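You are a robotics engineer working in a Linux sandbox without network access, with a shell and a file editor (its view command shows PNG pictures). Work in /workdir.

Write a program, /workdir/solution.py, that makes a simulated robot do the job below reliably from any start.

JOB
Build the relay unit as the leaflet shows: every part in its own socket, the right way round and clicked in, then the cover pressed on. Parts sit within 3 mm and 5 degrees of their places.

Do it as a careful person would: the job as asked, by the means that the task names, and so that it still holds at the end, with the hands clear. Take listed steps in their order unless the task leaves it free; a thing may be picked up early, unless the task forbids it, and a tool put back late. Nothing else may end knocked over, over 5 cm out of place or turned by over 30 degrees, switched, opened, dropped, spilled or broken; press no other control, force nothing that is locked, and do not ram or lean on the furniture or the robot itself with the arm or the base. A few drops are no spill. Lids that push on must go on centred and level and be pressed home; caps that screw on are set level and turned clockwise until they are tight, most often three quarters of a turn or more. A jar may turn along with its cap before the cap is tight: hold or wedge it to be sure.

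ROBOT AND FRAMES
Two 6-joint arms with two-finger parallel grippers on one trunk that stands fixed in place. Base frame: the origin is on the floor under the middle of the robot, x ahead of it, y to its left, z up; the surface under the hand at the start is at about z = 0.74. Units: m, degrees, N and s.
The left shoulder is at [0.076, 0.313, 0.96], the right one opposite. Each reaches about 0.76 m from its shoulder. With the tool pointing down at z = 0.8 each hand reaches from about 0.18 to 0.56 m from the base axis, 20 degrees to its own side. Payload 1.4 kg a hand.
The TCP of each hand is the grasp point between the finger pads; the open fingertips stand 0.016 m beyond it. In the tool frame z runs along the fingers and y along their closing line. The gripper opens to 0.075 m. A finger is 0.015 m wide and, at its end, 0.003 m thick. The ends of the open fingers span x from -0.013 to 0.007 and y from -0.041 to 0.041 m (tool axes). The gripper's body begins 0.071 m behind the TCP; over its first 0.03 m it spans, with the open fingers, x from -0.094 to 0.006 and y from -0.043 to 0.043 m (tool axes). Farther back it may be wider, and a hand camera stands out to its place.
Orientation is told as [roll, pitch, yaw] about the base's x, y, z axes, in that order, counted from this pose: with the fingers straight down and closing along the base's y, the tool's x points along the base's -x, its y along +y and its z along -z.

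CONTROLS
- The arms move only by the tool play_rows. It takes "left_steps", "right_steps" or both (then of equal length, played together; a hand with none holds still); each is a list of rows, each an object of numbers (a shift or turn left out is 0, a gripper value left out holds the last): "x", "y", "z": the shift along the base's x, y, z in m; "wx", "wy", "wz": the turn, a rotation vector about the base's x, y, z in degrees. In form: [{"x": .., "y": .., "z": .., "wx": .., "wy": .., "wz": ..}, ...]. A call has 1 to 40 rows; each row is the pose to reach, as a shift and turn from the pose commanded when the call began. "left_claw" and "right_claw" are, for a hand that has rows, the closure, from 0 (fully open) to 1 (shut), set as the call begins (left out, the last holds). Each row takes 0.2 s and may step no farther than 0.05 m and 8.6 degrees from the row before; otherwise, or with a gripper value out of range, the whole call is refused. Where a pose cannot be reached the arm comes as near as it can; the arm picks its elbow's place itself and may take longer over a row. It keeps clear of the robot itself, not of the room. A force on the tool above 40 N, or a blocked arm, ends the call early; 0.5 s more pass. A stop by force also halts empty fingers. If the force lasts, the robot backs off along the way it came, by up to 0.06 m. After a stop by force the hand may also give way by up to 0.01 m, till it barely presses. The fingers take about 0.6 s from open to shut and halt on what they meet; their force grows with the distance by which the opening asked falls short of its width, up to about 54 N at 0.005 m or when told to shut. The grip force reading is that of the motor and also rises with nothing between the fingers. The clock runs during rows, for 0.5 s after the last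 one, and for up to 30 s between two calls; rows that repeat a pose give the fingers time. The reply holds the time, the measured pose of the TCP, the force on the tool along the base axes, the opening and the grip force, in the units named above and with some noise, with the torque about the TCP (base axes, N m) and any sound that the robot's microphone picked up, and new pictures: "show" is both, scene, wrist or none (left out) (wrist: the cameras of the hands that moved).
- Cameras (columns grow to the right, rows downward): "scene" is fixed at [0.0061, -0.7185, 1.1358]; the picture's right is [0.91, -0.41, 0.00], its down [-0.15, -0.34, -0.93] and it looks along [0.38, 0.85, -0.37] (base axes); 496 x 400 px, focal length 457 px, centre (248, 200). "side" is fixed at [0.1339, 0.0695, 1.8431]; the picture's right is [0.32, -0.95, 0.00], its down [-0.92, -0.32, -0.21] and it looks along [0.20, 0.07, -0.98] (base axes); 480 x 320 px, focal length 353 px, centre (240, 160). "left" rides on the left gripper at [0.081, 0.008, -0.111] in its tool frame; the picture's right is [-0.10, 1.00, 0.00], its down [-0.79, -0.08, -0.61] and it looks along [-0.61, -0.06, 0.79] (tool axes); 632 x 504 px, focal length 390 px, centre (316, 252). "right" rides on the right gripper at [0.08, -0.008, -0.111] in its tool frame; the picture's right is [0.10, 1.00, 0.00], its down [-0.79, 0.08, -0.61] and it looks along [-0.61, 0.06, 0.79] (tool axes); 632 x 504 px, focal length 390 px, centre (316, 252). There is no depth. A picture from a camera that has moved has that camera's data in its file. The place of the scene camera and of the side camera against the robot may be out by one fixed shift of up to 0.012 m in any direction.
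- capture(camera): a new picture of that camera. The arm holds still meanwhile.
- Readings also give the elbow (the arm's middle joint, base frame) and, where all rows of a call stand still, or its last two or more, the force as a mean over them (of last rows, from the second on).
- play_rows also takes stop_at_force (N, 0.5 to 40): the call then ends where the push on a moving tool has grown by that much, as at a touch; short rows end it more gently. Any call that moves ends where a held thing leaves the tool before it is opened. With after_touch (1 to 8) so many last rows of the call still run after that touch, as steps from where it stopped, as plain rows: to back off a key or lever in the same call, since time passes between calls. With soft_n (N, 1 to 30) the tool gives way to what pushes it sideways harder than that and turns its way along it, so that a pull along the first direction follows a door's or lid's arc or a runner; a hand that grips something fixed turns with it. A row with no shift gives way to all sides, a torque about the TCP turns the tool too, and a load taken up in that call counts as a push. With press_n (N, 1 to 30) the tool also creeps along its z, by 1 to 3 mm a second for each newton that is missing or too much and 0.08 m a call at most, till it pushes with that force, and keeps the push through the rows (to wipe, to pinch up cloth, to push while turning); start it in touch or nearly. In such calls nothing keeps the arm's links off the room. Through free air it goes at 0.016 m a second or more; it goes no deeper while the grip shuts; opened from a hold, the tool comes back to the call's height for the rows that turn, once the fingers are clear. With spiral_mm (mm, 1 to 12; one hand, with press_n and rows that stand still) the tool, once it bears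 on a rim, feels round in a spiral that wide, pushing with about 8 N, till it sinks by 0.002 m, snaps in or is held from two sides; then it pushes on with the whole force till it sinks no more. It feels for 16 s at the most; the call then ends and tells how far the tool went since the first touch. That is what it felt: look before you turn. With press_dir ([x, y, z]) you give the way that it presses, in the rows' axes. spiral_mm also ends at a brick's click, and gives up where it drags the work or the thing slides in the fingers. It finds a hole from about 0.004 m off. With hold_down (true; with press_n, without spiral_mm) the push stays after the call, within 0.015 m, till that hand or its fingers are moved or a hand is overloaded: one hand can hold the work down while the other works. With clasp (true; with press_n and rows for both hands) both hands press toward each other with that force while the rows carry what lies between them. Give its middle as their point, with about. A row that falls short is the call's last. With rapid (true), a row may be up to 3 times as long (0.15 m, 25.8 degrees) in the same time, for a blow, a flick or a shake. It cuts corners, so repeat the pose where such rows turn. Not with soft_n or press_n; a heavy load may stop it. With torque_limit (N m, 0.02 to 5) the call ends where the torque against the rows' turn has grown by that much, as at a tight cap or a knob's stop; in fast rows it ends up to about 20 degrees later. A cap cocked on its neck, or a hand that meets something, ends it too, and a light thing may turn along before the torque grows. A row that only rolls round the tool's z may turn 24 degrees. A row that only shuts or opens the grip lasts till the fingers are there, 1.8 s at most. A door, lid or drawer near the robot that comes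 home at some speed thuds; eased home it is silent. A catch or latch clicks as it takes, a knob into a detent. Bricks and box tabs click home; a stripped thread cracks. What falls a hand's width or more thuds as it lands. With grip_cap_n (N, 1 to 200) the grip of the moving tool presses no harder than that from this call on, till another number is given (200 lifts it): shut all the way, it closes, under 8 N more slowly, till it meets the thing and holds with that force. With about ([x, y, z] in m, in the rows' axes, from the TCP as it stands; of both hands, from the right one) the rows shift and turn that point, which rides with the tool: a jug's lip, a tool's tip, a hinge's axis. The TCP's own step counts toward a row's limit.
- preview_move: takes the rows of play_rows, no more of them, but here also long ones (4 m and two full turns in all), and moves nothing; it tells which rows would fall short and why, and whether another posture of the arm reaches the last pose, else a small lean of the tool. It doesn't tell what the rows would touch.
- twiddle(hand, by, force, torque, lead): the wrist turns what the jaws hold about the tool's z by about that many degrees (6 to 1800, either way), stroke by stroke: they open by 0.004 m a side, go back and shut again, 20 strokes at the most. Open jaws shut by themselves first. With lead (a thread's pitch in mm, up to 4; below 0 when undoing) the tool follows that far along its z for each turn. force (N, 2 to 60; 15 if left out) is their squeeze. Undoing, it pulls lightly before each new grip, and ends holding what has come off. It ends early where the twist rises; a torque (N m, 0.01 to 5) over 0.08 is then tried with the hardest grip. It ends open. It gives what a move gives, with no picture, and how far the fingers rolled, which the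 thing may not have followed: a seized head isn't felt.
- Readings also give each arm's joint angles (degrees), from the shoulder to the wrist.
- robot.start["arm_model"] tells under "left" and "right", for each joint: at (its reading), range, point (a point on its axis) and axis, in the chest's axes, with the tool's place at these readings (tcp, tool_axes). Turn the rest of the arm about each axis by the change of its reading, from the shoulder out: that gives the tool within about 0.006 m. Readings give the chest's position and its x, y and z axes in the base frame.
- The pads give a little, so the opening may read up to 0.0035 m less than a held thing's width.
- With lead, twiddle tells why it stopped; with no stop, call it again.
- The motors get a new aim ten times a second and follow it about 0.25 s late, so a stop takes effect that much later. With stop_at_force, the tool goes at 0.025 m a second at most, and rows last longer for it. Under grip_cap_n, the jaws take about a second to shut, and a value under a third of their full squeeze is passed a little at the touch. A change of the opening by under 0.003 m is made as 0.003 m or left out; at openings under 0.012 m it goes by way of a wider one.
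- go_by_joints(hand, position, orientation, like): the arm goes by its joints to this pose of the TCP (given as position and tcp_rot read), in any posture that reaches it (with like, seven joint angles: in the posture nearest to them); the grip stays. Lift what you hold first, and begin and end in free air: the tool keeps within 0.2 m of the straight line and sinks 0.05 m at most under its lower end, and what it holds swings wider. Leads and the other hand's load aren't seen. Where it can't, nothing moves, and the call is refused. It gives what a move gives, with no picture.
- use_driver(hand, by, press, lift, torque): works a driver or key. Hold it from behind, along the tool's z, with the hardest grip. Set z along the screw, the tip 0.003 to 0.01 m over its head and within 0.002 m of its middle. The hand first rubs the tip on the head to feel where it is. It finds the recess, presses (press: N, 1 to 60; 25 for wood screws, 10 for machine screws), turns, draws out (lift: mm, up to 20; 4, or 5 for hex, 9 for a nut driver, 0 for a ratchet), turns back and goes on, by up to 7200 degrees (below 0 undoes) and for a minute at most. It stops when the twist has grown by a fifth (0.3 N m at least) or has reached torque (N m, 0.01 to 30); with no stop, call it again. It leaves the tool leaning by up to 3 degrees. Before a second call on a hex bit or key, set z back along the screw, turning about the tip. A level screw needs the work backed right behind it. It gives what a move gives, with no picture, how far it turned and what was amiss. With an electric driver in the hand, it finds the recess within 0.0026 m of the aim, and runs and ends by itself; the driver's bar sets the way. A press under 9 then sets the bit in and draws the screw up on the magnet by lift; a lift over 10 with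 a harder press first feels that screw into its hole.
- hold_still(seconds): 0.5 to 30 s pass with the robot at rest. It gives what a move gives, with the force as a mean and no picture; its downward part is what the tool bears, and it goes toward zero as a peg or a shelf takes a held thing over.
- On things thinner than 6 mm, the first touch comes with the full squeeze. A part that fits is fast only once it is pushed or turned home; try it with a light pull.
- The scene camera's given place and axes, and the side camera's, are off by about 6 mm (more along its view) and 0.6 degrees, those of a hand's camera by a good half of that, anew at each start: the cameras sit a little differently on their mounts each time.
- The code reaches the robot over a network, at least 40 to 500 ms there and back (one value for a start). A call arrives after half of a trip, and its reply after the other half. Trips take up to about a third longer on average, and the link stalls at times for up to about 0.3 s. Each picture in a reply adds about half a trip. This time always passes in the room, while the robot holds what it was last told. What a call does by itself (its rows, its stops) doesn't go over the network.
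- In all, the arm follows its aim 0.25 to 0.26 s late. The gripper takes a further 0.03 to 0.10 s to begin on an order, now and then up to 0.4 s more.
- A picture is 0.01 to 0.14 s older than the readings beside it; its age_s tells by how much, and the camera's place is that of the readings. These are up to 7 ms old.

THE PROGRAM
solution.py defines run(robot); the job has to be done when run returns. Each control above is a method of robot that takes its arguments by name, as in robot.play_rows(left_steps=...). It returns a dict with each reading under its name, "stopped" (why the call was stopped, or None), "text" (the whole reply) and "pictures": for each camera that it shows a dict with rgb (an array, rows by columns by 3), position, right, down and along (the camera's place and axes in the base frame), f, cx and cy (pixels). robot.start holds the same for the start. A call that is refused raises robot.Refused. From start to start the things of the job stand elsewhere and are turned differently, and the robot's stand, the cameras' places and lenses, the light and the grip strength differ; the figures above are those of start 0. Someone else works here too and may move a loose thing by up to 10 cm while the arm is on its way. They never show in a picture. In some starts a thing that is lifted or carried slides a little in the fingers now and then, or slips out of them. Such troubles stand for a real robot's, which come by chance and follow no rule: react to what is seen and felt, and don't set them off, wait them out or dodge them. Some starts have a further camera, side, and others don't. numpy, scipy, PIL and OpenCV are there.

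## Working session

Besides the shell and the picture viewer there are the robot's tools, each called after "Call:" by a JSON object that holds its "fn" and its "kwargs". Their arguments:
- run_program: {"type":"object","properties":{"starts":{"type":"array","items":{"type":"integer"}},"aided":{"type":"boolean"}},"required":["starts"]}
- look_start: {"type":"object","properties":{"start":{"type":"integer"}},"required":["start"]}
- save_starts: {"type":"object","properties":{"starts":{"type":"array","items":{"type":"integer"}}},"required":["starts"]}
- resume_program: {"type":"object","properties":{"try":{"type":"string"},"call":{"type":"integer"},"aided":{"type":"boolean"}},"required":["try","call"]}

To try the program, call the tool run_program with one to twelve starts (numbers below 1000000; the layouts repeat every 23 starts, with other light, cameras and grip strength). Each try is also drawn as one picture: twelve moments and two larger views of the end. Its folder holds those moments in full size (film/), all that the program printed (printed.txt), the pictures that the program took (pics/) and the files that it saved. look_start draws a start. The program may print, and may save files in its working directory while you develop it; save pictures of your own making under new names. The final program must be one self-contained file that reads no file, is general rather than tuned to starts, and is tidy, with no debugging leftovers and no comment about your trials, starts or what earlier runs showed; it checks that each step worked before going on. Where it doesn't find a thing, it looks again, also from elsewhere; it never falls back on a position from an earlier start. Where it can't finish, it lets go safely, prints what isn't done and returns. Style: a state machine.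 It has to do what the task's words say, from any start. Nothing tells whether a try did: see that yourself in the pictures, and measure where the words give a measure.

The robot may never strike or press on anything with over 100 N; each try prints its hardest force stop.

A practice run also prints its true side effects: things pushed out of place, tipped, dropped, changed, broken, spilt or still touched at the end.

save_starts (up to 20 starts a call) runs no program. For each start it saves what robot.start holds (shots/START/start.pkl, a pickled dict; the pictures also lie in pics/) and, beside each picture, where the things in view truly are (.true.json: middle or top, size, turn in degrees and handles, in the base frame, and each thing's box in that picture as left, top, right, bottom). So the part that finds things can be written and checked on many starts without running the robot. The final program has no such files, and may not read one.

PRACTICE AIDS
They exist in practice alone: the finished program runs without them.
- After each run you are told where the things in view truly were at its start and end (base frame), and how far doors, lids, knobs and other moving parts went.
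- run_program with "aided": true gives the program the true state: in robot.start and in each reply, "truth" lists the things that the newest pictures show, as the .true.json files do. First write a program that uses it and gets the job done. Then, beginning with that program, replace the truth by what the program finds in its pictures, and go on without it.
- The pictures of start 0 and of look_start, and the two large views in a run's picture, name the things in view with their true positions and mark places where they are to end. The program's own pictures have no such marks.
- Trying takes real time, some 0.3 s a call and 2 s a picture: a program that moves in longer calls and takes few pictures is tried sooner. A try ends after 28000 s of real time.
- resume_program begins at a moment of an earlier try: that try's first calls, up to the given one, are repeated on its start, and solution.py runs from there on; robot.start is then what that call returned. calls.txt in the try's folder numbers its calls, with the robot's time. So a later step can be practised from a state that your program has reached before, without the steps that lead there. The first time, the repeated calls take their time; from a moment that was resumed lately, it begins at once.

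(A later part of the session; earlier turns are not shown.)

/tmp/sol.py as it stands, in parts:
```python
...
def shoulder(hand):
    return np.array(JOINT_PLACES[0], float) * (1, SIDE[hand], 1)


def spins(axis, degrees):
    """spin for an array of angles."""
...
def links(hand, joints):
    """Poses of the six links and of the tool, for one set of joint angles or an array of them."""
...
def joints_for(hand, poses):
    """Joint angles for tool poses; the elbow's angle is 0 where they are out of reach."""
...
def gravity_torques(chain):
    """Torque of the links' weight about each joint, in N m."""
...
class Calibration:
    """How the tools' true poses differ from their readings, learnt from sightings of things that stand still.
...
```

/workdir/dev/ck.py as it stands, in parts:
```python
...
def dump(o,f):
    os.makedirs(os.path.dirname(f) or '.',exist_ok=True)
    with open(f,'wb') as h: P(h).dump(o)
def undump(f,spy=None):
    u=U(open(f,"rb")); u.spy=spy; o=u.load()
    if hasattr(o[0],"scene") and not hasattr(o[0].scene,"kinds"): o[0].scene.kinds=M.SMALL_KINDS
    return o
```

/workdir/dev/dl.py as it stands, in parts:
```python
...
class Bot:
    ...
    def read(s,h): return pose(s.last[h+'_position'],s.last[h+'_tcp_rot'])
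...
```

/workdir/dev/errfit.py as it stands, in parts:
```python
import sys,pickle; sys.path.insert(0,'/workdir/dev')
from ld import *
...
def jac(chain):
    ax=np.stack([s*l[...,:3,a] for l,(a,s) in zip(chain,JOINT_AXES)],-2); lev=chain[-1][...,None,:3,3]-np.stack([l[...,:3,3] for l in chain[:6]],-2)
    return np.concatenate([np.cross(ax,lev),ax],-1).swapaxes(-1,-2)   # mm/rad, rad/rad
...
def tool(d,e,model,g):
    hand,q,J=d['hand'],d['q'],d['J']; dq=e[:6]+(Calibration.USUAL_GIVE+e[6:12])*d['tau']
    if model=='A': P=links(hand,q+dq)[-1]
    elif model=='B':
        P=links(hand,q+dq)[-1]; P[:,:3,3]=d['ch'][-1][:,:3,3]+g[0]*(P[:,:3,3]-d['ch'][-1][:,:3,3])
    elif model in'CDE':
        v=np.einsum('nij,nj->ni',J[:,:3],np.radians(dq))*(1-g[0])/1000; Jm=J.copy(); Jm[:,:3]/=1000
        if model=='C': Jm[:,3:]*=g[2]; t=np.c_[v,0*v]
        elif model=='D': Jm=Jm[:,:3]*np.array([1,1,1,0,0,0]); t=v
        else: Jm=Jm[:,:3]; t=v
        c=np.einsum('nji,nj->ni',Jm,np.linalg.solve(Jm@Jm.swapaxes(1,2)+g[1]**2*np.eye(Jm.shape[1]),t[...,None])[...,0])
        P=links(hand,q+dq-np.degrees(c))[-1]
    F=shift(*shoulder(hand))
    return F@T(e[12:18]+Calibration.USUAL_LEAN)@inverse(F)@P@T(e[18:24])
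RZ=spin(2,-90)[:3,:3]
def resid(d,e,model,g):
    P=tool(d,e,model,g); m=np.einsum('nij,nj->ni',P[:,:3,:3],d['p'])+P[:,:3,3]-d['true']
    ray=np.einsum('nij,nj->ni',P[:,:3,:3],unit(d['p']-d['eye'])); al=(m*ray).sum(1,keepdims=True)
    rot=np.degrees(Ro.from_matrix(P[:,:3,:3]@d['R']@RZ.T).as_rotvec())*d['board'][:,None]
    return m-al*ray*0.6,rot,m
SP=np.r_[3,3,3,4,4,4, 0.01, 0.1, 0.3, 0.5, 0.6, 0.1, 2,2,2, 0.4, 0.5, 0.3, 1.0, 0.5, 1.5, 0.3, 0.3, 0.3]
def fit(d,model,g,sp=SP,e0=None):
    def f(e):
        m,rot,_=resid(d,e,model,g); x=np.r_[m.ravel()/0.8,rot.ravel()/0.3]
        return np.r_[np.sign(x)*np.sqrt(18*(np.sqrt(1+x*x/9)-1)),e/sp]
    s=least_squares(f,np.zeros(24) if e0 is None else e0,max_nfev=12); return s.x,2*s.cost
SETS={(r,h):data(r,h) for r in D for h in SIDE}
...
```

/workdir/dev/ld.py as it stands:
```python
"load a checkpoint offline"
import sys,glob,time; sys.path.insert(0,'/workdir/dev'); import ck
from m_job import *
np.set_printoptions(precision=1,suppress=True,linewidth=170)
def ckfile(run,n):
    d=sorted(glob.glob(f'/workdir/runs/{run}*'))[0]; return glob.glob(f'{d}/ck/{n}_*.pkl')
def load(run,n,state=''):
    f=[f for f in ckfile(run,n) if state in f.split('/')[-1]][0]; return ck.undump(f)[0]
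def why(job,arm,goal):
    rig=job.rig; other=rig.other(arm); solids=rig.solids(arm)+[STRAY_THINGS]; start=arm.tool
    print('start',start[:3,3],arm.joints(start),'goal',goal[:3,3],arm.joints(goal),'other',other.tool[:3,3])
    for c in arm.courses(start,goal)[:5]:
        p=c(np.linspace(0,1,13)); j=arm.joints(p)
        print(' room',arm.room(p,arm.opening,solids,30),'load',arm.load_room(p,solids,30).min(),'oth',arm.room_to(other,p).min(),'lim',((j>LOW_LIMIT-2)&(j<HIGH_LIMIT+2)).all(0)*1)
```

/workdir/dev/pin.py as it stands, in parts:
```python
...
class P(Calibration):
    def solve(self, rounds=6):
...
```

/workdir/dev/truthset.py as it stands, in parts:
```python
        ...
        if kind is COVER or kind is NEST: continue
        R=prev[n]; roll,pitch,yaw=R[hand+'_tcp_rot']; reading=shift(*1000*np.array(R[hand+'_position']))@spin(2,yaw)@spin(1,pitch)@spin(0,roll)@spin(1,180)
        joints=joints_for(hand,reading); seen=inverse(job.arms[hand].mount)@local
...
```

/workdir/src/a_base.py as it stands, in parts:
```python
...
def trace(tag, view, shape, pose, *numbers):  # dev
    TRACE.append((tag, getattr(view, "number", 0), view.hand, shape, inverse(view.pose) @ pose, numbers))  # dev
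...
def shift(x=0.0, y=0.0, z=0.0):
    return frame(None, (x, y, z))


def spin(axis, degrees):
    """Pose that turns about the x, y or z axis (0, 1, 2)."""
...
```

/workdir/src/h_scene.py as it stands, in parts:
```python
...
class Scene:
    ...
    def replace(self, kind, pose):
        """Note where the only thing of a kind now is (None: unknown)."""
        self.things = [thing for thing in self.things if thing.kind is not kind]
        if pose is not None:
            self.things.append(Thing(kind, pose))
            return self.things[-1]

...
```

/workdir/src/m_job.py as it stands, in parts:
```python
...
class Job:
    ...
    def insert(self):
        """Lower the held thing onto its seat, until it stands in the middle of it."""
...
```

```bash
cd /workdir; cat > /tmp/f.py <<'EOF'
import sys; sys.path.insert(0,'/workdir/dev')
from errfit import *
SF=SP.copy(); SF[12:15]=15
def subset(d,m):
    o=dict(d)
    for k in('q','J','tau','p','true','board','R'): o[k]=d[k][m]
    o['ch']=[c[m] for c in d['ch']]; o['rows']=[r for r,x in zip(d['rows'],m) if x]; return o
for k,d in SETS.items():
    m=d['q'][:,2]>52
    if (d['q'][:,2]<46).sum()==0: continue
    e,c=fit(subset(d,m),'A',(),SF); res=resid(d,e,'A',())[2]
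    print(k,e[:6],e[12:15],round(c),m.sum())
    for i in np.argsort(d['q'][:,2]):
        if d['q'][i,2]<46: print('    ',d['rows'][i]['n'],d['rows'][i]['state'],d['q'][i],res[i])
T,L=ck.undump('/workdir/runs/039_start9/trace.pkl')
for l in L:
    if l['n'] in(372,375,387,454): 
        h='right'; roll,pitch,yaw=l[h+'_tcp_rot']; reading=shift(*1000*np.array(l[h+'_position']))@spin(2,yaw)@spin(1,pitch)@spin(0,roll)@spin(1,180)
        print(l['n'],joints_for(h,reading),l['right_joint angles'],l['right_elbow'],links(h,joints_for(h,reading))[2][:3,3])
EOF
python /tmp/f.py
```

```text
('035_start10', 'left') [-0.1  0.1  0.3  1.   0.5 -1.8] [ 4.9  0.2 -2.5] 86 44
     420 insert [-17.6  70.8  29.9  68.  -28.8  71.5] [ 1.8  1.  -0.5]
     422 insert [-17.2  70.   35.4  63.9 -28.8  72. ] [1.6 1.  0.1]
     1097 drag [  3.6  77.1  35.9  23.6  13.3 -92.4] [-2.9  0.5 -0.2]
     1078 drag [ 3.8 76.4 38.5 19.4 -6.5 98.2] [ 0.7 -1.5 -0.7]
     432 insert [-17.5  69.4  39.   60.5 -28.9  72. ] [ 0.7  0.2 -0.4]
     1178 drag [-20.1  72.   41.5  32.6 -25.6  95.4] [1.8 1.7 1.5]
     182 pick [-10.3  68.6  43.3  37.4  -8.6  16.4] [-0.3 -1.5  0.1]
     365 insert [ -9.9  65.1  45.2  66.6 -15.8 -98.6] [ 0.7 -0.2  0.2]
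('035_start10', 'right') [-0.5  0.7  0.8 -0.6  1.6 -0.2] [ 1.5 -0.7  0.8] 57 33
     785 insert [ 20.6  70.9  33.9  56.7  41.2 -63. ] [ 1.1 -2.   0. ]
     874 pick [ 59.1  67.7  41.1  70.5  -0.5 -41.6] [0.5 0.1 0.3]
     795 insert [ 20.4  68.5  43.   48.8  40.5 -62.5] [-0.2 -0.9 -0.7]
     876 pick [ 59.4  68.   44.   67.1  -0.4 -41.8] [-0.5  0.7  0.4]
     983 drag [-4.6 77.7 45.3  2.8 -8.2 94.3] [-1.  -2.2  0.1]
('035_start11', 'left') [-0.3  1.5  0.   1.   0.6  1.5] [ 5.1  0.5 -1.5] 69 35
     315 pick [ -1.7  71.6  40.6  43.5  19.7 -40.9] [-0.1 -1.8  0.3]
     113 drag [  4.3  75.6  41.1  20.4 -15.9  94.9] [-0.2  2.5  0.7]
     313 pick [ -1.6  68.2  43.7  42.8  19.2 -39.8] [-0.2 -3.2  0.7]
('035_start11', 'right') [ 0.3  0.9 -0.5 -1.5 -1.1 -0.9] [-7.1  2.  -1.4] 112 58
     993 insert [28.2 68.8 32.1 68.9 -5.1 28.2] [ 0.7 -0.7  0.3]
     995 insert [28.2 68.2 37.2 64.  -5.5 28.4] [ 0.1 -0.6 -0.1]
     857 pick [ -8.4  72.4  39.1  45.4  19.  -33.5] [-1.2 -0.7  0.8]
     1020 insert [28.2 67.5 40.7 60.6 -5.3 28.3] [-0.7  0.6 -0.4]
     855 pick [ -8.5  69.1  42.6  44.6  18.8 -33. ] [-1.  -1.4  0.8]
     214 insert [ 33.7  62.2  43.9  66.9  14.2 -53.7] [ 0.1  0.7 -0.3]
('035_start4', 'left') [ 0.2  1.5  0.4 -3.6  0.2 -3. ] [-11.6  -0.5   1. ] 85 34
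     216 pick [  2.3  74.1  37.   44.4  11.4 -17.5] [ 3.3 -0.3 -1.1]
     214 pick [  2.8  70.7  39.5  44.3  11.4 -17.4] [ 2.9  0.2 -1.1]
('035_start4', 'right') [-0.5  1.2 -0.2  1.1  1.5 -1.9] [ 4.2  0.8 -0.7] 117 50
     408 pick [ 11.7  73.2  34.7  54.8  19.6 -45.7] [-0.2  0.1  0. ]
     503 drag [-0.5 80.2 37.4  9.6 11.1 61.9] [-0.9 -1.5 -0.1]
     274 pick [ 6.2 68.2 39.6 70.6 -1.  16.9] [ 0.6 -0.8 -0.3]
     406 pick [ 11.5  70.5  39.9  51.2  19.9 -45.4] [-0.4 -0.1 -0.3]
     278 pick [ 6.5 69.  43.  67.  -0.8 16.2] [ 0.8  1.1 -0.1]
('035_start5', 'right') [0.1 1.3 0.4 0.8 0.5 1.1] [ 5.4 -2.7  0. ] 44 30
     820 insert [ 22.4  60.8  45.9  78.4 -14.2 112.3] [-1.4  0.8 -0.5]
('035_start6', 'left') [-0.6  0.4 -0.8 -0.3  2.3 -5.2] [-1.1  0.1 -3.7] 18 11
     342 drag [ -5.3  76.5  39.8  20.8   2.6 -81.1] [-0.4 -0.9 -1.4]
     505 insert [-28.8  64.3  42.3  58.3 -28.5  62.3] [0.8 1.7 0.6]
     517 insert [-28.4  66.9  42.9  54.8 -29.3  62.5] [-0.1  0.6  0.5]
('035_start6', 'right') [-0.5  0.7 -0.9  3.   1.8  1.5] [14.1 -2.9  1.8] 41 17
     418 pick [  -0.7   69.4   42.2   75.4   26.9 -110.3] [2.7 0.  0.2]
     195 insert [ 39.8  61.1  45.5  57.5 -11.   36.8] [-0.3  0.1  0.5]
('035_start7', 'left') [-0.2  1.1  0.1 -2.2  0.8 -1.6] [-6.9  0.3  1.9] 161 68
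     557 insert [ -7.8  74.2  25.8  80.2 -15.7 -95.8] [ 1.8 -0.1  0.2]
     937 insert [ -15.6   75.    31.2   67.   -30.5 -106.3] [ 1.   0.8 -0.2]
     939 insert [ -15.7   76.4   32.1   63.6  -30.1 -106.9] [ 0.6 -0.2  0. ]
     449 insert [ -8.5  70.7  33.1  73.1 -30.8  81.8] [ 1.4  0.9 -0.2]
     274 drag [  8.2  78.8  35.1  25.2 -14.9  96.6] [-0.  -2.3 -0.8]
     559 insert [ -7.8  71.3  35.5  72.8 -15.7 -96.7] [ 1.2 -0.1  0.2]
     245 insert [-27.2  67.   35.7  65.2   5.8 -24.5] [ 1.   1.4 -0.3]
     447 insert [ -8.5  67.4  36.2  72.8 -31.2  81.3] [ 1.3  0.5 -0.3]
     487 pick [-17.8  74.3  36.3  42.3   8.4 -15. ] [-0.4 -1.3  0.3]
     1341 pick [24.4 68.8 37.4 60.3 -0.7  3.2] [-0.3 -1.2  1.5]
     690 insert [-15.8  68.9  38.5  58.2 -43.5  69.1] [ 0.6  1.6 -0.3]
     877 insert [-29.8  68.7  39.4  50.9  11.3 -26.2] [ 0.3  0.  -0.3]
     485 pick [-17.6  70.7  39.4  42.6   8.5 -15. ] [ 0.8 -1.9 -0.4]
     455 insert [ -8.2  68.8  39.6  68.1 -30.9  82.2] [ 0.4  0.8 -0.3]
     1343 pick [24.3 68.9 40.3 57.2 -0.7  3.5] [-0.6 -1.6  0.3]
     247 insert [-26.8  66.2  40.3  61.    6.3 -24.4] [0.9 1.  0.1]
     1146 drag [-14.2  75.9  41.2  20.5  -3.3 -76. ] [-1.1  0.7  1.4]
     356 pick [ -4.9  70.   41.9  41.9 -14.1  24.6] [ 2.1 -0.3 -0.4]
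     1123 drag [-14.8  75.5  43.1  19.3 -34.3  91.5] [-0.4 -1.1 -0.1]
     88 pick [ 18.6  68.   43.2  42.8 -14.2  26.4] [ 0.8  1.2 -0.6]
     471 drag [-21.3  71.3  44.   34.5  -2.8 -65.8] [0.5 0.5 0.2]
('035_start7', 'right') [-0.   0.4  0.4  1.1 -0.4 -1.3] [ 5.6  3.  -0.7] 79 37
     800 pick [ -3.7  75.7  30.3  60.5   8.8 -31.1] [0.7 1.3 0.5]
     582 drag [ 2.9 84.5 31.6 10.5 -5.7 96.1] [ 2.4  0.9 -1.6]
     796 pick [ -4.1  72.   34.1  60.1   8.1 -29.1] [0.5 1.6 0.1]
     389 insert [ 29.8  69.1  35.9  57.3  27.6 -54.8] [-0.6  0.7  0. ]
     416 pick [47.8 70.1 36.4 58.7 -5.4 28.8] [ 1.1 -0.9  0.5]
     387 insert [ 29.1  65.7  38.2  57.2  28.5 -54.6] [0.4 0.1 0.7]
     626 drag [   1.6   79.7   38.3   14.7   24.7 -100.1] [-0.7  1.2 -0.4]
     606 drag [  2.8  79.8  39.2   7.3  17.5 -71.3] [0.7 2.9 0.1]
     639 pick [-0.2 70.1 41.  39.3 -8.4 17.6] [-0.1  1.   0.1]
     599 inspect [  9.6  71.8  43.5  23.3  -2.5 -84.5] [ 0.5 -0.5 -0.6]
     602 inspect [-2.  71.4 44.6 22.7  4.6 86.5] [ 1.3 -1.3 -0.8]
('035_start8', 'left') [ 0.6  0.7  1.1  0.8 -2.1 -2.1] [8.5 3.5 1.7] 151 42
     555 insert [-38.9  71.9  33.3  82.2  14.3  52.1] [-1.4  0.1  0.4]
     128 pick [  7.8  74.6  38.9  29.8 -29.4  39.3] [ 0.8 -1.7 -0.3]
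     126 pick [  8.   71.4  42.3  28.7 -28.6  38.1] [ 0.6 -1.9 -0.3]
     141 drag [  6.1  73.7  43.1  20.1  -9.3 -65.8] [ 0.6 -1.6  0.3]
('035_start8', 'right') [-0.1  2.2 -1.4  2.1  0.8 -3.8] [ 6.  -0.6 -1.3] 92 33
     261 insert [ 46.6  63.4  40.4  61.7  10.6 -37.4] [-0.2  0.3  0.6]
     269 insert [ 46.   64.2  43.7  57.5  11.4 -38.9] [ 1.5 -0.9  0. ]
('035_start9', 'left') [-0.4  0.7  0.9  0.7  1.4 -0.5] [ 2.7 -1.  -0.6] 37 26
     107 drag [ 10.2  78.2  42.    4.3 -17.4  71.1] [ 0.3 -3.6 -0.7]
     124 pick [13.7 69.7 44.5 35.4  2.7 -6.2] [-1.7 -1.1  0.7]
('035_start9', 'right') [-0.2  0.7 -0.2 -6.1  0.3  1.1] [-24.   -0.9   3.9] 68 15
     442 drag [-1.1 81.8 35.9 15.3 -7.4 74.1] [ 6.3  1.1 -2.9]
('039_start5', 'left') [-0.2  1.3 -0.2  1.   0.4 -0.8] [ 2.8  1.4 -2.4] 96 38
     870 pick [-4.1 70.7 40.4 40.4 -2.5  5.1] [ 0.1  0.6 -0.3]
     907 insert [-40.6  62.7  45.4  47.7  18.  -35.6] [-1.2 -0.5  0.8]
('039_start5', 'right') [ 0.1  2.6 -0.3  1.   0.5  1.2] [ 3.5 -2.7  1.1] 102 45
     639 pick [ 20.6  69.1  42.8  37.5  10.2 -18.7] [-0.8 -2.4  0.7]
     654 drag [ 23.4  71.5  45.3  20.8  21.4 -73.8] [-1.7  1.5 -0.5]
('039_start6', 'right') [-0.5  0.8 -0.3  3.9  1.9  1.6] [13.5 -3.4 -3.8] 114 52
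     320 pick [  -0.8   69.5   40.5   76.1   27.  -110.5] [ 2.1 -0.7  0.9]
     318 pick [  -0.7   65.7   45.1   74.8   26.8 -108.7] [ 0.8 -1.1  0.3]
('039_start9', 'left') [-0.3  0.6  0.9  0.4  1.3 -0.6] [ 2.9 -0.8  1. ] 33 21
     288 drag [ 10.3  78.3  41.8   4.3 -17.4  71.7] [ 0.3 -3.4 -0.8]
     300 pick [13.5 67.5 45.8 36.   3.7 -7.7] [-1.7 -2.9  1. ]
('039_start9', 'right') [-0.  -0.4 -0.5 -5.6 -0.1  1.3] [-23.1  -0.8   1.4] 69 18
     565 drag [  2.9  86.   29.4  17.5  -3.  -88.9] [12.2  1.1 -1.3]
     523 drag [  0.8  85.6  29.5  18.3   6.9 -86.6] [14.4  0.7 -2. ]
     716 drag [-2.7 84.7 30.2 18.1 -6.5 83.6] [10.2 -0.1 -0.6]
     455 drag [  0.6  85.3  30.8  18.8 -16.5 102. ] [12.6  0.8 -2.4]
     509 drag [  2.   84.6  31.9  21.5 -25.1 110.4] [11.8  0.7 -2.4]
     538 drag [  3.4  84.2  33.4  15.6  -3.2 -88.6] [ 9.3  1.2 -2.5]
     434 drag [  2.5  82.4  35.4  17.5   5.7 -95.5] [ 7.9  2.1 -2.2]
     669 drag [-2.8 82.3 36.2 14.3 -6.2 93.3] [ 5.8 -1.2 -1.3]
     608 drag [ -0.2  82.5  36.7  15.9 -16.  101.2] [ 6.7 -1.2 -1.4]
     388 drag [ -0.   80.9  37.3  16.4  15.2 -83.5] [ 7.2  1.8 -2.1]
     451 inspect [ -1.8  73.1  38.   35.8  13.1 -87.1] [ 6.6  0.9 -0.3]
     516 inspect [  4.4  73.6  38.5  33.1  -3.1 -87.5] [ 6.5 -0.1 -0.9]
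     449 inspect [-6.  72.2 41.2 32.8  3.3 84.3] [ 6.2 -2.5 -0.3]
     466 inspect [ -1.9  71.3  42.3  32.6  13.4 -87.3] [ 3.9  1.2 -0.3]
     474 inspect [  4.1  71.   44.5  30.3  -3.2 -87.2] [ 3.1  1.8 -0.7]
372 [ -1.7  66.8  50.8  29.   13.1 -87.4] [-1.7, 66.8, 0.0, 50.9, 28.9, 76.8, -87.4] [0.322, -0.3079, 1.0641] [ 322.5 -307.8 1064. ]
375 [-2.9 84.2 29.1 28.9 -5.1 93.7] [-2.9, 84.1, 0.0, 29.3, 28.7, 95.1, 93.7] [0.3419, -0.3141, 0.9869] [ 342.3 -314.4  986.8]
387 [ -0.   80.9  37.3  16.4  15.2 -83.5] [-0.1, 80.8, 0.0, 37.2, 16.5, 74.8, -83.6] [0.3411, -0.3, 1.0019] [ 340.6 -300.2 1001.9]
454 [  0.6  85.3  30.8  18.8 -16.5 102. ] [0.6, 85.3, 0.0, 30.8, 18.8, 106.5, 102.0] [0.343, -0.297, 0.982] [ 343.1 -296.9  981.6]
```

```bash
cd /workdir; python - <<'EOF'
s=open('dev/errfit.py').read()
s=s.replace("""    F=shift(*shoulder(hand))
""","""    elif model=='F':
        Jm=(jac(links(hand,q+dq)) if g[2] else J).copy(); Jm[:,:3]/=1000; Jm[:,3:]*=g[1]; t=np.tile(np.r_[e[24:27]/1000,0,0,0],(len(q),1))
        c=np.einsum('nji,nj->ni',Jm,np.linalg.solve(Jm@Jm.swapaxes(1,2)+g[0]**2*np.eye(6),t[...,None])[...,0])
        P=links(hand,q+dq+np.degrees(c))[-1]
    F=shift(*shoulder(hand))
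""").replace("np.zeros(24) if e0","np.zeros(len(sp)) if e0")
open('dev/errfit.py','w').write(s)
EOF
cat > /tmp/f.py <<'EOF'
import sys; sys.path.insert(0,'/workdir/dev')
from errfit import *
SF=SP.copy(); SF[12:15]=15
SG=np.r_[SP,15,15,15]; SG[12:15]=0.7
keys=[('039_start9','right'),('035_start9','right'),('039_start6','right'),('035_start4','left'),('035_start7','left'),('035_start8','left'),('035_start11','right')]
print('A',[round(fit(SETS[k],'A',(),SF)[1]) for k in keys])
for at in(0,1):
  for w in(0.3,1):
    for lam in(0.003,0.01,0.015,0.02,0.03,0.05):
        r=[fit(SETS[k],'F',(lam,w,at),SG) for k in keys]; print(at,w,lam,[round(c) for e,c in r],round(sum(c for e,c in r)),r[0][0][:6],r[0][0][24:])
EOF
python /tmp/f.py
```

```text
A [299, 97, 131, 99, 212, 162, 125]
0 0.3 0.003 [109, 69, 126, 89, 211, 165, 126] 896 [-0.1 -2.   1.  -5.  -0.2  1.3] [-19.4   1.   -2.2]
0 0.3 0.01 [92, 66, 126, 90, 210, 166, 125] 875 [-0.1 -0.6 -0.3 -4.9 -0.2  1.3] [-22.4  -0.4  -1. ]
0 0.3 0.015 [105, 67, 127, 93, 213, 167, 125] 897 [-0.   1.3 -2.2 -5.  -0.2  1.3] [-26.2  -2.3   1.3]
0 0.3 0.02 [178, 74, 129, 97, 220, 168, 127] 992 [ 0.1  3.5 -4.5 -5.5 -0.3  1.2] [-30.3  -4.2   5.4]
0 0.3 0.03 [468, 104, 136, 108, 239, 172, 134] 1359 [ 0.2  5.9 -7.1 -7.6 -0.4  1.3] [-33.3  -4.7  16.2]
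0 0.3 0.05 [859, 162, 156, 129, 260, 181, 148] 1894 [ -0.1   2.   -1.7 -11.5  -0.4   1.2] [-21.3   3.3  28.3]
0 1 0.003 [110, 70, 126, 89, 211, 165, 126] 897 [-0.1 -2.   1.1 -5.  -0.2  1.3] [-19.3   1.   -2.2]
0 1 0.01 [93, 67, 127, 90, 210, 167, 125] 878 [-0.1 -0.8 -0.1 -4.9 -0.2  1.3] [-21.9  -0.2  -1.2]
0 1 0.015 [98, 66, 128, 92, 212, 169, 125] 891 [-0.   0.8 -1.9 -4.9 -0.2  1.3] [-25.4  -1.9   0.7]
0 1 0.02 [156, 71, 131, 97, 220, 172, 127] 973 [ 0.1  3.  -4.2 -5.3 -0.3  1.2] [-29.6  -3.9   4.1]
0 1 0.03 [460, 102, 139, 110, 246, 179, 135] 1371 [ 0.2  5.7 -7.5 -7.2 -0.4  1.3] [-34.2  -5.   14.2]
0 1 0.05 [953, 174, 167, 143, 274, 197, 157] 2065 [ -0.2  -0.4   0.4 -12.7  -0.4   1.2] [-16.1   5.7  30.7]
1 0.3 0.003 [108, 74, 128, 90, 211, 167, 126] 904 [-0.2 -2.   0.5 -5.8 -0.1  1.2] [-20.2   1.1   0.5]
1 0.3 0.01 [94, 71, 129, 92, 210, 167, 125] 888 [-0.1 -0.9 -0.3 -5.1 -0.1  1.2] [-21.9  -0.2  -0.4]
1 0.3 0.015 [100, 70, 130, 94, 213, 168, 125] 899 [ 0.   0.9 -1.9 -4.8 -0.1  1.2] [-25.   -2.2   0.9]
1 0.3 0.02 [167, 74, 132, 98, 220, 170, 127] 987 [ 0.1  2.8 -4.3 -5.9 -0.2  1.2] [-28.8  -3.5   7.9]
1 0.3 0.03 [414, 102, 139, 109, 239, 173, 133] 1309 [ 0.1  4.8 -6.5 -9.4 -0.2  1.2] [-31.   -2.9  24.9]
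1 0.3 0.05 [769, 158, 159, 130, 260, 182, 148] 1805 [ -0.2   3.8  -3.  -14.1  -0.2   1.2] [-23.8   3.   42.2]
1 1 0.003 [109, 74, 128, 90, 211, 167, 126] 905 [-0.2 -2.   0.5 -5.8 -0.1  1.2] [-20.1   1.1   0.5]
1 1 0.01 [95, 71, 129, 92, 210, 168, 125] 891 [-0.1 -1.  -0.3 -5.2 -0.1  1.2] [-21.7  -0.1  -0.3]
1 1 0.015 [95, 70, 131, 94, 212, 170, 125] 897 [-0.   0.5 -1.7 -4.7 -0.1  1.2] [-24.4  -1.9   0.4]
1 1 0.02 [152, 73, 133, 98, 220, 173, 127] 976 [ 0.1  2.5 -4.1 -5.6 -0.1  1.2] [-28.4  -3.5   6.5]
1 1 0.03 [420, 101, 141, 111, 247, 181, 135] 1336 [ 0.   4.7 -6.7 -9.2 -0.2  1.2] [-31.6  -2.9  24.2]
1 1 0.05 [836, 172, 168, 144, 274, 198, 157] 1950 [ -0.3   3.   -1.7 -15.3  -0.3   1.1] [-22.    4.3  45.6]
```

```bash
cd /workdir; cat > /tmp/f.py <<'EOF'
import sys; sys.path.insert(0,'/workdir/dev')
from errfit import *
SG=np.r_[SP,15,15,15]; SG[12:15]=0.7
E={}
for k,d in SETS.items():
    e,c=fit(d,'F',(0.01,0.3,0),SG); E[k]=e
    T,L=ck.undump(f'/workdir/runs/{k[0]}/trace.pkl'); h=k[1]; q0=np.array(L[0][h+'_joint angles'])[[0,1,3,4,5,6]]; q0[4]=90-q0[4]
    ch=links(h,q0); dq=e[:6]+(Calibration.USUAL_GIVE+e[6:12])*gravity_torques(ch); 
    print(k,round(c),e[:6],np.round(e[6:12],2)[1:5].tolist(),e[15:18],'t',e[24:],'start',links(h,q0+dq)[-1][:3,3]-ch[-1][:3,3],q0.round())
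pickle.dump(E,open('/tmp/E.pkl','wb'))
EOF
python /tmp/f.py
```

```text
('035_start10', 'left') 136 [-0.1 -0.1  0.1  1.2  0.5 -1.8] [0.01, -0.07, -0.3, 0.14] [-0.2  0.  -0. ] t [ 5.1  0.5 -2.9] start [-5.3  2.5 -1.1] [-28.   6. 102.  72.  -1. -28.]
('035_start10', 'right') 85 [-0.5  0.1  1.1 -0.2  1.7 -0. ] [0.02, -0.18, -0.0, 0.09] [-0.1 -0.4 -0. ] t [ 2.6 -1.1 -1.2] start [-2.1  2.  -4.7] [11. 14. 86. 79.  0. 11.]
('035_start11', 'left') 87 [-0.2  1.4  0.   0.8  0.5  1.6] [-0.02, -0.08, 0.02, 0.1] [-0.  -0.5 -0. ] t [5.  0.  0.2] start [-3.7  2.9 -6. ] [-15.   6. 102.  72.  -1. -14.]
('035_start11', 'right') 125 [ 0.3  0.7 -0.4 -1.5 -1.1 -0.8] [-0.01, -0.05, -0.01, 0.42] [ 0.  -0.3  0. ] t [-6.9  2.  -1.6] start [ 6.8 -4.3 -4. ] [-16.  11.  86.  84.   0. -16.]
('035_start4', 'left') 90 [ 0.2  1.7  0.4 -3.4  0.2 -3.1] [-0.01, -0.12, 0.01, 0.2] [-0.2 -1.1  0. ] t [-12.   -0.2   0.8] start [ 12.8  -5.9 -10.9] [-22.   6. 102.  71.  -0. -22.]
('035_start4', 'right') 150 [-0.5  1.2 -0.3  1.1  1.4 -1.9] [0.0, -0.08, -0.08, 0.41] [-0.1 -0.5 -0. ] t [ 4.3  0.9 -0.4] start [-3.9 -1.  -5. ] [17. 15. 91. 74.  0. 17.]
('035_start5', 'left') 72 [-0.   1.3 -0.2  0.9  0.  -0.9] [0.0, -0.14, 0.11, 0.52] [ 0.1 -0.5  0. ] t [ 3.5  0.5 -1. ] start [-1.9  0.1 -4. ] [-21.   6. 102.  71.  -1. -21.]
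('035_start5', 'right') 54 [0.  1.2 0.5 0.6 0.5 1.1] [0.02, -0.1, 0.22, 0.14] [-0.1 -0.9 -0. ] t [ 5.8 -2.4  1.1] start [-5.1  1.3 -7.9] [15. 12. 95. 73.  0. 15.]
('035_start6', 'left') 37 [-0.5  0.5 -0.7 -0.3  2.2 -5.2] [0.01, -0.03, -0.26, 0.63] [-0.1 -0.4 -0. ] t [-2.5 -0.1 -3.5] start [ 0.1  0.1 -2.9] [51. 30. 69. 80.  0. 51.]
('035_start6', 'right') 41 [-0.4  0.8 -0.2  2.8  1.8  1.5] [-0.01, -0.01, 0.09, 0.15] [-0.1  0.5 -0. ] t [15.  -3.1  3.1] start [-11.9   7.   -0.9] [ -9.  -8. 115.  72.   0.  -9.]
('035_start7', 'left') 210 [-0.2  0.7  0.2 -2.   0.8 -1.6] [-0.01, -0.08, -0.2, 0.22] [-0.1 -0.2 -0. ] t [-6.6  0.1  1.7] start [ 6.2  3.9 -6. ] [28. 11. 87. 82. -0. 28.]
('035_start7', 'right') 106 [-0.   0.3  0.6  0.9 -0.4 -1.4] [0.01, -0.14, -0.05, 0.35] [-0.2 -0.1 -0. ] t [ 5.3  2.8 -0.4] start [-2.9 -5.7 -3.9] [43. 15. 91. 74.  0. 43.]
('035_start8', 'left') 166 [ 0.6  0.4  1.3  0.6 -2.2 -2. ] [0.02, -0.12, -0.2, 0.67] [ 0.2 -0.3  0. ] t [8.7 3.2 2. ] start [-8.5 -1.1 -5.7] [-28.   5. 103.  71.  -1. -28.]
('035_start8', 'right') 100 [-0.1  2.2 -1.4  2.1  0.8 -3.8] [-0.05, -0.0, -0.17, 0.59] [ 0.5 -0.3  0. ] t [ 6.  -0.7 -1.2] start [-3.4 -2.6 -3.3] [25.  7. 86. 87.  0. 25.]
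('035_start9', 'left') 50 [-0.3  0.5  0.9  0.8  1.3 -0.5] [0.01, -0.3, 0.18, 0.15] [-0. -0. -0.] t [ 3.  -1.1 -0.8] start [-1.6  2.9 -2.3] [-24.   6. 102.  72.  -0. -24.]
('035_start9', 'right') 66 [-0.3  0.1  0.2 -5.7  0.2  1.2] [-0.0, -0.14, 0.22, 0.47] [ 0.3  0.3 -0. ] t [-22.8  -0.    2.2] start [23.4  5.8 -4.7] [14. 10. 97. 74.  0. 14.]
('039_start5', 'left') 103 [-0.2  1.4 -0.2  1.   0.4 -0.8] [-0.01, -0.16, 0.09, -0.06] [-0.1 -0.6 -0. ] t [ 2.8  1.4 -2.3] start [-1.7  0.4 -4. ] [-21.   6. 102.  71.  -1. -21.]
('039_start5', 'right') 113 [ 0.   2.5 -0.2  1.   0.5  1.1] [-0.04, -0.14, 0.06, 0.59] [-0.  -1.1  0. ] t [ 3.7 -2.5  0.9] start [-2.6  1.7 -8.6] [15. 12. 95. 73.  0. 15.]
('039_start6', 'left') 63 [-0.6  0.8 -0.5 -0.8  2.4 -5.1] [0.0, -0.01, -0.33, 0.24] [-0.2 -0.6 -0. ] t [-3.1  0.8 -1.6] start [ 0.4  0.9 -5.8] [51. 30. 69. 80.  0. 51.]
('039_start6', 'right') 126 [-0.4  0.9 -0.   3.6  1.9  1.6] [-0.02, -0.15, 0.22, 0.55] [-0.1  0.1 -0. ] t [14.  -3.3 -2.2] start [-12.9   7.3   1.5] [ -9.  -8. 115.  72.   0.  -9.]
('039_start9', 'left') 47 [-0.3  0.5  0.8  0.6  1.2 -0.6] [0.01, -0.26, 0.02, 0.11] [-0.   0.1 -0. ] t [ 3.1 -1.   1. ] start [-1.5  2.7 -3. ] [-24.   6. 102.  72.  -0. -24.]
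('039_start9', 'right') 92 [-0.1 -0.6 -0.3 -4.9 -0.2  1.3] [0.04, -0.12, 0.13, 0.06] [ 0.2  0.2 -0. ] t [-22.4  -0.4  -1. ] start [22.1  5.3 -0.9] [14. 10. 97. 74.  0. 14.]
```

```bash
cd /workdir; python - <<'EOF'
s=open('dev/errfit.py').read()
s=s.replace("""        c=np.einsum('nji,nj->ni',Jm,np.linalg.solve(Jm@Jm.swapaxes(1,2)+g[0]**2*np.eye(6)""","""        if len(g)>3: t[:,:3]=np.einsum('nij,nj->ni',spins(2,g[3]*q[:,0])[:,:3,:3],t[:,:3])
        c=np.einsum('nji,nj->ni',Jm,np.linalg.solve(Jm@Jm.swapaxes(1,2)+g[0]**2*np.eye(6)""")
open('dev/errfit.py','w').write(s)
EOF
cat > /tmp/f.py <<'EOF'
import sys; sys.path.insert(0,'/workdir/dev')
from errfit import *
SG=np.r_[SP,15,15,15]; SG[12:15]=0.7
for k in (-0.3,0,0.3,0.6,1):
    r=[fit(d,'F',(0.01,0.3,0,k),SG) for d in SETS.values()]; print(k,[round(c) for e,c in r],round(sum(c for e,c in r)))
    if k in(0,1):
        E=np.array([e for e,c in r]); print('  mean',E.mean(0).round(2).tolist()); print('  std',E.std(0).round(2).tolist())
        X=np.c_[E[:,3:6],np.ones(len(E))]
        for i in (0,1,2,24,25,26):
            b=np.linalg.lstsq(X,E[:,i],rcond=None)[0]; print('  ',i,b.round(2).tolist(),(E[:,i]-X@b).std().round(2))
EOF
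python /tmp/f.py
```

```text
-0.3 [139, 87, 89, 127, 99, 150, 72, 58, 37, 43, 213, 109, 165, 104, 50, 83, 104, 115, 63, 148, 47, 107] 2209
0 [136, 85, 87, 125, 90, 150, 72, 54, 37, 41, 210, 106, 166, 100, 50, 66, 103, 113, 63, 126, 47, 92] 2120
  mean [-0.16, 0.84, 0.07, -0.03, 0.65, -0.91, 0.0, -0.0, -0.11, -0.01, 0.31, 0.0, 0.08, 0.01, 0.01, -0.02, -0.29, -0.0, -1.28, 0.03, -0.1, -0.0, -0.08, -0.01, 0.53, -0.18, -0.33]
  std [0.29, 0.71, 0.62, 2.22, 1.05, 2.02, 0.0, 0.02, 0.07, 0.17, 0.21, 0.0, 0.14, 0.04, 0.02, 0.17, 0.41, 0.0, 0.3, 0.15, 0.52, 0.18, 0.07, 0.04, 9.51, 1.68, 1.71]
   0 [0.01, -0.26, -0.01, 0.0] 0.1
   1 [0.12, -0.04, -0.04, 0.83] 0.66
   2 [-0.0, -0.14, 0.08, 0.24] 0.57
   24 [4.25, -0.54, 0.13, 1.13] 1.95
   25 [-0.04, -1.07, -0.47, 0.09] 0.96
   26 [-0.12, -0.25, 0.33, 0.13] 1.51
0.3 [134, 84, 89, 133, 92, 153, 73, 51, 37, 50, 216, 107, 183, 97, 49, 76, 106, 113, 64, 138, 46, 102] 2194
0.6 [135, 83, 94, 151, 107, 158, 75, 55, 38, 86, 231, 111, 214, 98, 49, 113, 110, 117, 65, 197, 46, 139] 2472
1 [143, 85, 105, 179, 154, 165, 79, 70, 38, 170, 257, 121, 258, 108, 51, 204, 113, 127, 67, 315, 48, 239] 3095
  mean [-0.19, 0.92, -0.1, 0.05, 0.69, -0.93, 0.0, -0.01, -0.1, 0.05, 0.34, -0.0, 0.5, -0.12, 0.05, -0.03, -0.35, -0.0, -1.28, 0.04, -0.04, 0.01, -0.08, -0.01, -0.16, 0.19, -0.82]
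  std [0.38, 1.29, 0.88, 2.26, 1.15, 1.96, 0.0, 0.03, 0.1, 0.36, 0.35, 0.0, 2.38, 1.29, 0.07, 0.29, 1.27, 0.0, 0.32, 0.2, 0.83, 0.21, 0.12, 0.05, 7.93, 4.8, 2.08]
   0 [0.09, -0.22, -0.03, -0.07] 0.26
   1 [0.43, -0.01, 0.04, 0.95] 0.86
   2 [0.05, -0.23, -0.02, 0.03] 0.84
   24 [3.48, -0.65, -0.44, -0.29] 2.33
   25 [-1.4, -0.97, 0.36, 1.27] 3.09
   26 [-0.44, -0.29, 0.2, -0.41] 1.72
```

```bash
cd /workdir; cp -r src old/src_039; grep -n "reading_for\|foot_error\|jacobian\|gravity_torques\|joints_for\|\.errors\|\.angles(\|USUAL" src/*.py | grep -v "^src/e_arm"; sed -n 38,104p src/a_base.py
```

```text
src/i_reach.py:96:        return self.calibration.true_pose(self.name, joints_for(self.name, self.reading))
src/i_reach.py:108:        return joints_for(self.name, inverse(self.calibration.foot_error(self.name)) @ poses)
src/i_reach.py:111:        return self.calibration.foot_error(self.name) @ links(self.name, joints)[-1]
src/i_reach.py:115:        return self.joints(poses) - self.calibration.errors[self.name][:6]
src/i_reach.py:118:        return strain(self.angles(poses), care)
src/i_reach.py:125:        angles = self.angles(poses)
src/i_reach.py:176:            joints = self.angles(poses)
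src/k_rig.py:26:    elbows = joints_for(hand, np.array(aims))[:, 2]
src/k_rig.py:70:        view.hand, view.mount, view.joints = arm.name, arm.mount, joints_for(arm.name, arm.reading)
src/k_rig.py:99:        aims = [self.scene.calibration.reading_for(arm.name, pose) for pose in poses]
src/k_rig.py:117:        joints = joints_for(arm.name, reading)
src/k_rig.py:118:        levers = (step_map(shift(*point)) @ jacobian(links(arm.name, joints)))[:3] / 1000
src/k_rig.py:124:        start, goal = joints_for(arm.name, arm.aim), self.bent(arm, arm.reading, carry(inverse(arm.tool), point), newtons)
src/k_rig.py:135:            readings = [self.scene.calibration.reading_for(arm.name, pose) for pose in poses + poses[-1:]]
src/m_job.py:206:        say("drag", arm.name, "tilt", 180 - slant(goal), pull, carry(goal, TIP) - thing.middle, arm.angles(goal))  # dev
    sine, cosine = np.linalg.norm(skew), 0.5 * (rot[0, 0] + rot[1, 1] + rot[2, 2] - 1)
    if cosine < -0.99:
        return cv2.Rodrigues(np.ascontiguousarray(rot[:3, :3]))[0].ravel()
    return skew * (math.atan2(sine, cosine) / sine if sine > 1e-9 else 1.0)


def frame(rot=None, at=None):
    pose = np.eye(4)
    if rot is not None:
        pose[:3, :3] = rot
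    if at is not None:
        pose[:3, 3] = at
    return pose


def shift(x=0.0, y=0.0, z=0.0):
    return frame(None, (x, y, z))


def spin(axis, degrees):
    """Pose that turns about the x, y or z axis (0, 1, 2)."""
    c, s = math.cos(math.radians(degrees)), math.sin(math.radians(degrees))
    i, j = (axis + 1) % 3, (axis + 2) % 3
    pose = np.eye(4)
    pose[i, i], pose[i, j], pose[j, i], pose[j, j] = c, -s, s, c
    return pose


def inverse(pose):
    return frame(pose[:3, :3].T, -pose[:3, :3].T @ pose[:3, 3])


def carry(pose, points):
    return np.asarray(points, float) @ pose[:3, :3].T + pose[:3, 3]


def nudge(pose, step):
    """The pose after a small step (shift, turn in radians) along and about its own axes."""
    return pose @ frame(turn(step[3:]), step[:3])


def step_to(pose, goal):
    """The step that nudges pose to goal."""
    rest = inverse(pose) @ goal
    return np.r_[rest[:3, 3], turn_of(rest)]


def apart(pose, goal):
    """Distance and angle between two poses."""
    step = step_to(pose, goal)
    return np.linalg.norm(step[:3]), math.degrees(np.linalg.norm(step[3:]))


def blend(pose, goal, share):
    return nudge(pose, step_to(pose, goal) * share)


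def step_map(pose):
    """Matrix that turns a step of the frame A into the same motion as a step of A @ pose."""
    back, (x, y, z) = pose[:3, :3].T, pose[:3, 3]
    out = np.zeros((6, 6))
    out[:3, :3] = out[3:, 3:] = back
    out[:3, 3:] = -back @ np.array([[0, -z, y], [z, 0, -x], [-y, x, 0]])
    return out


def stiffness(mm, degrees):
```

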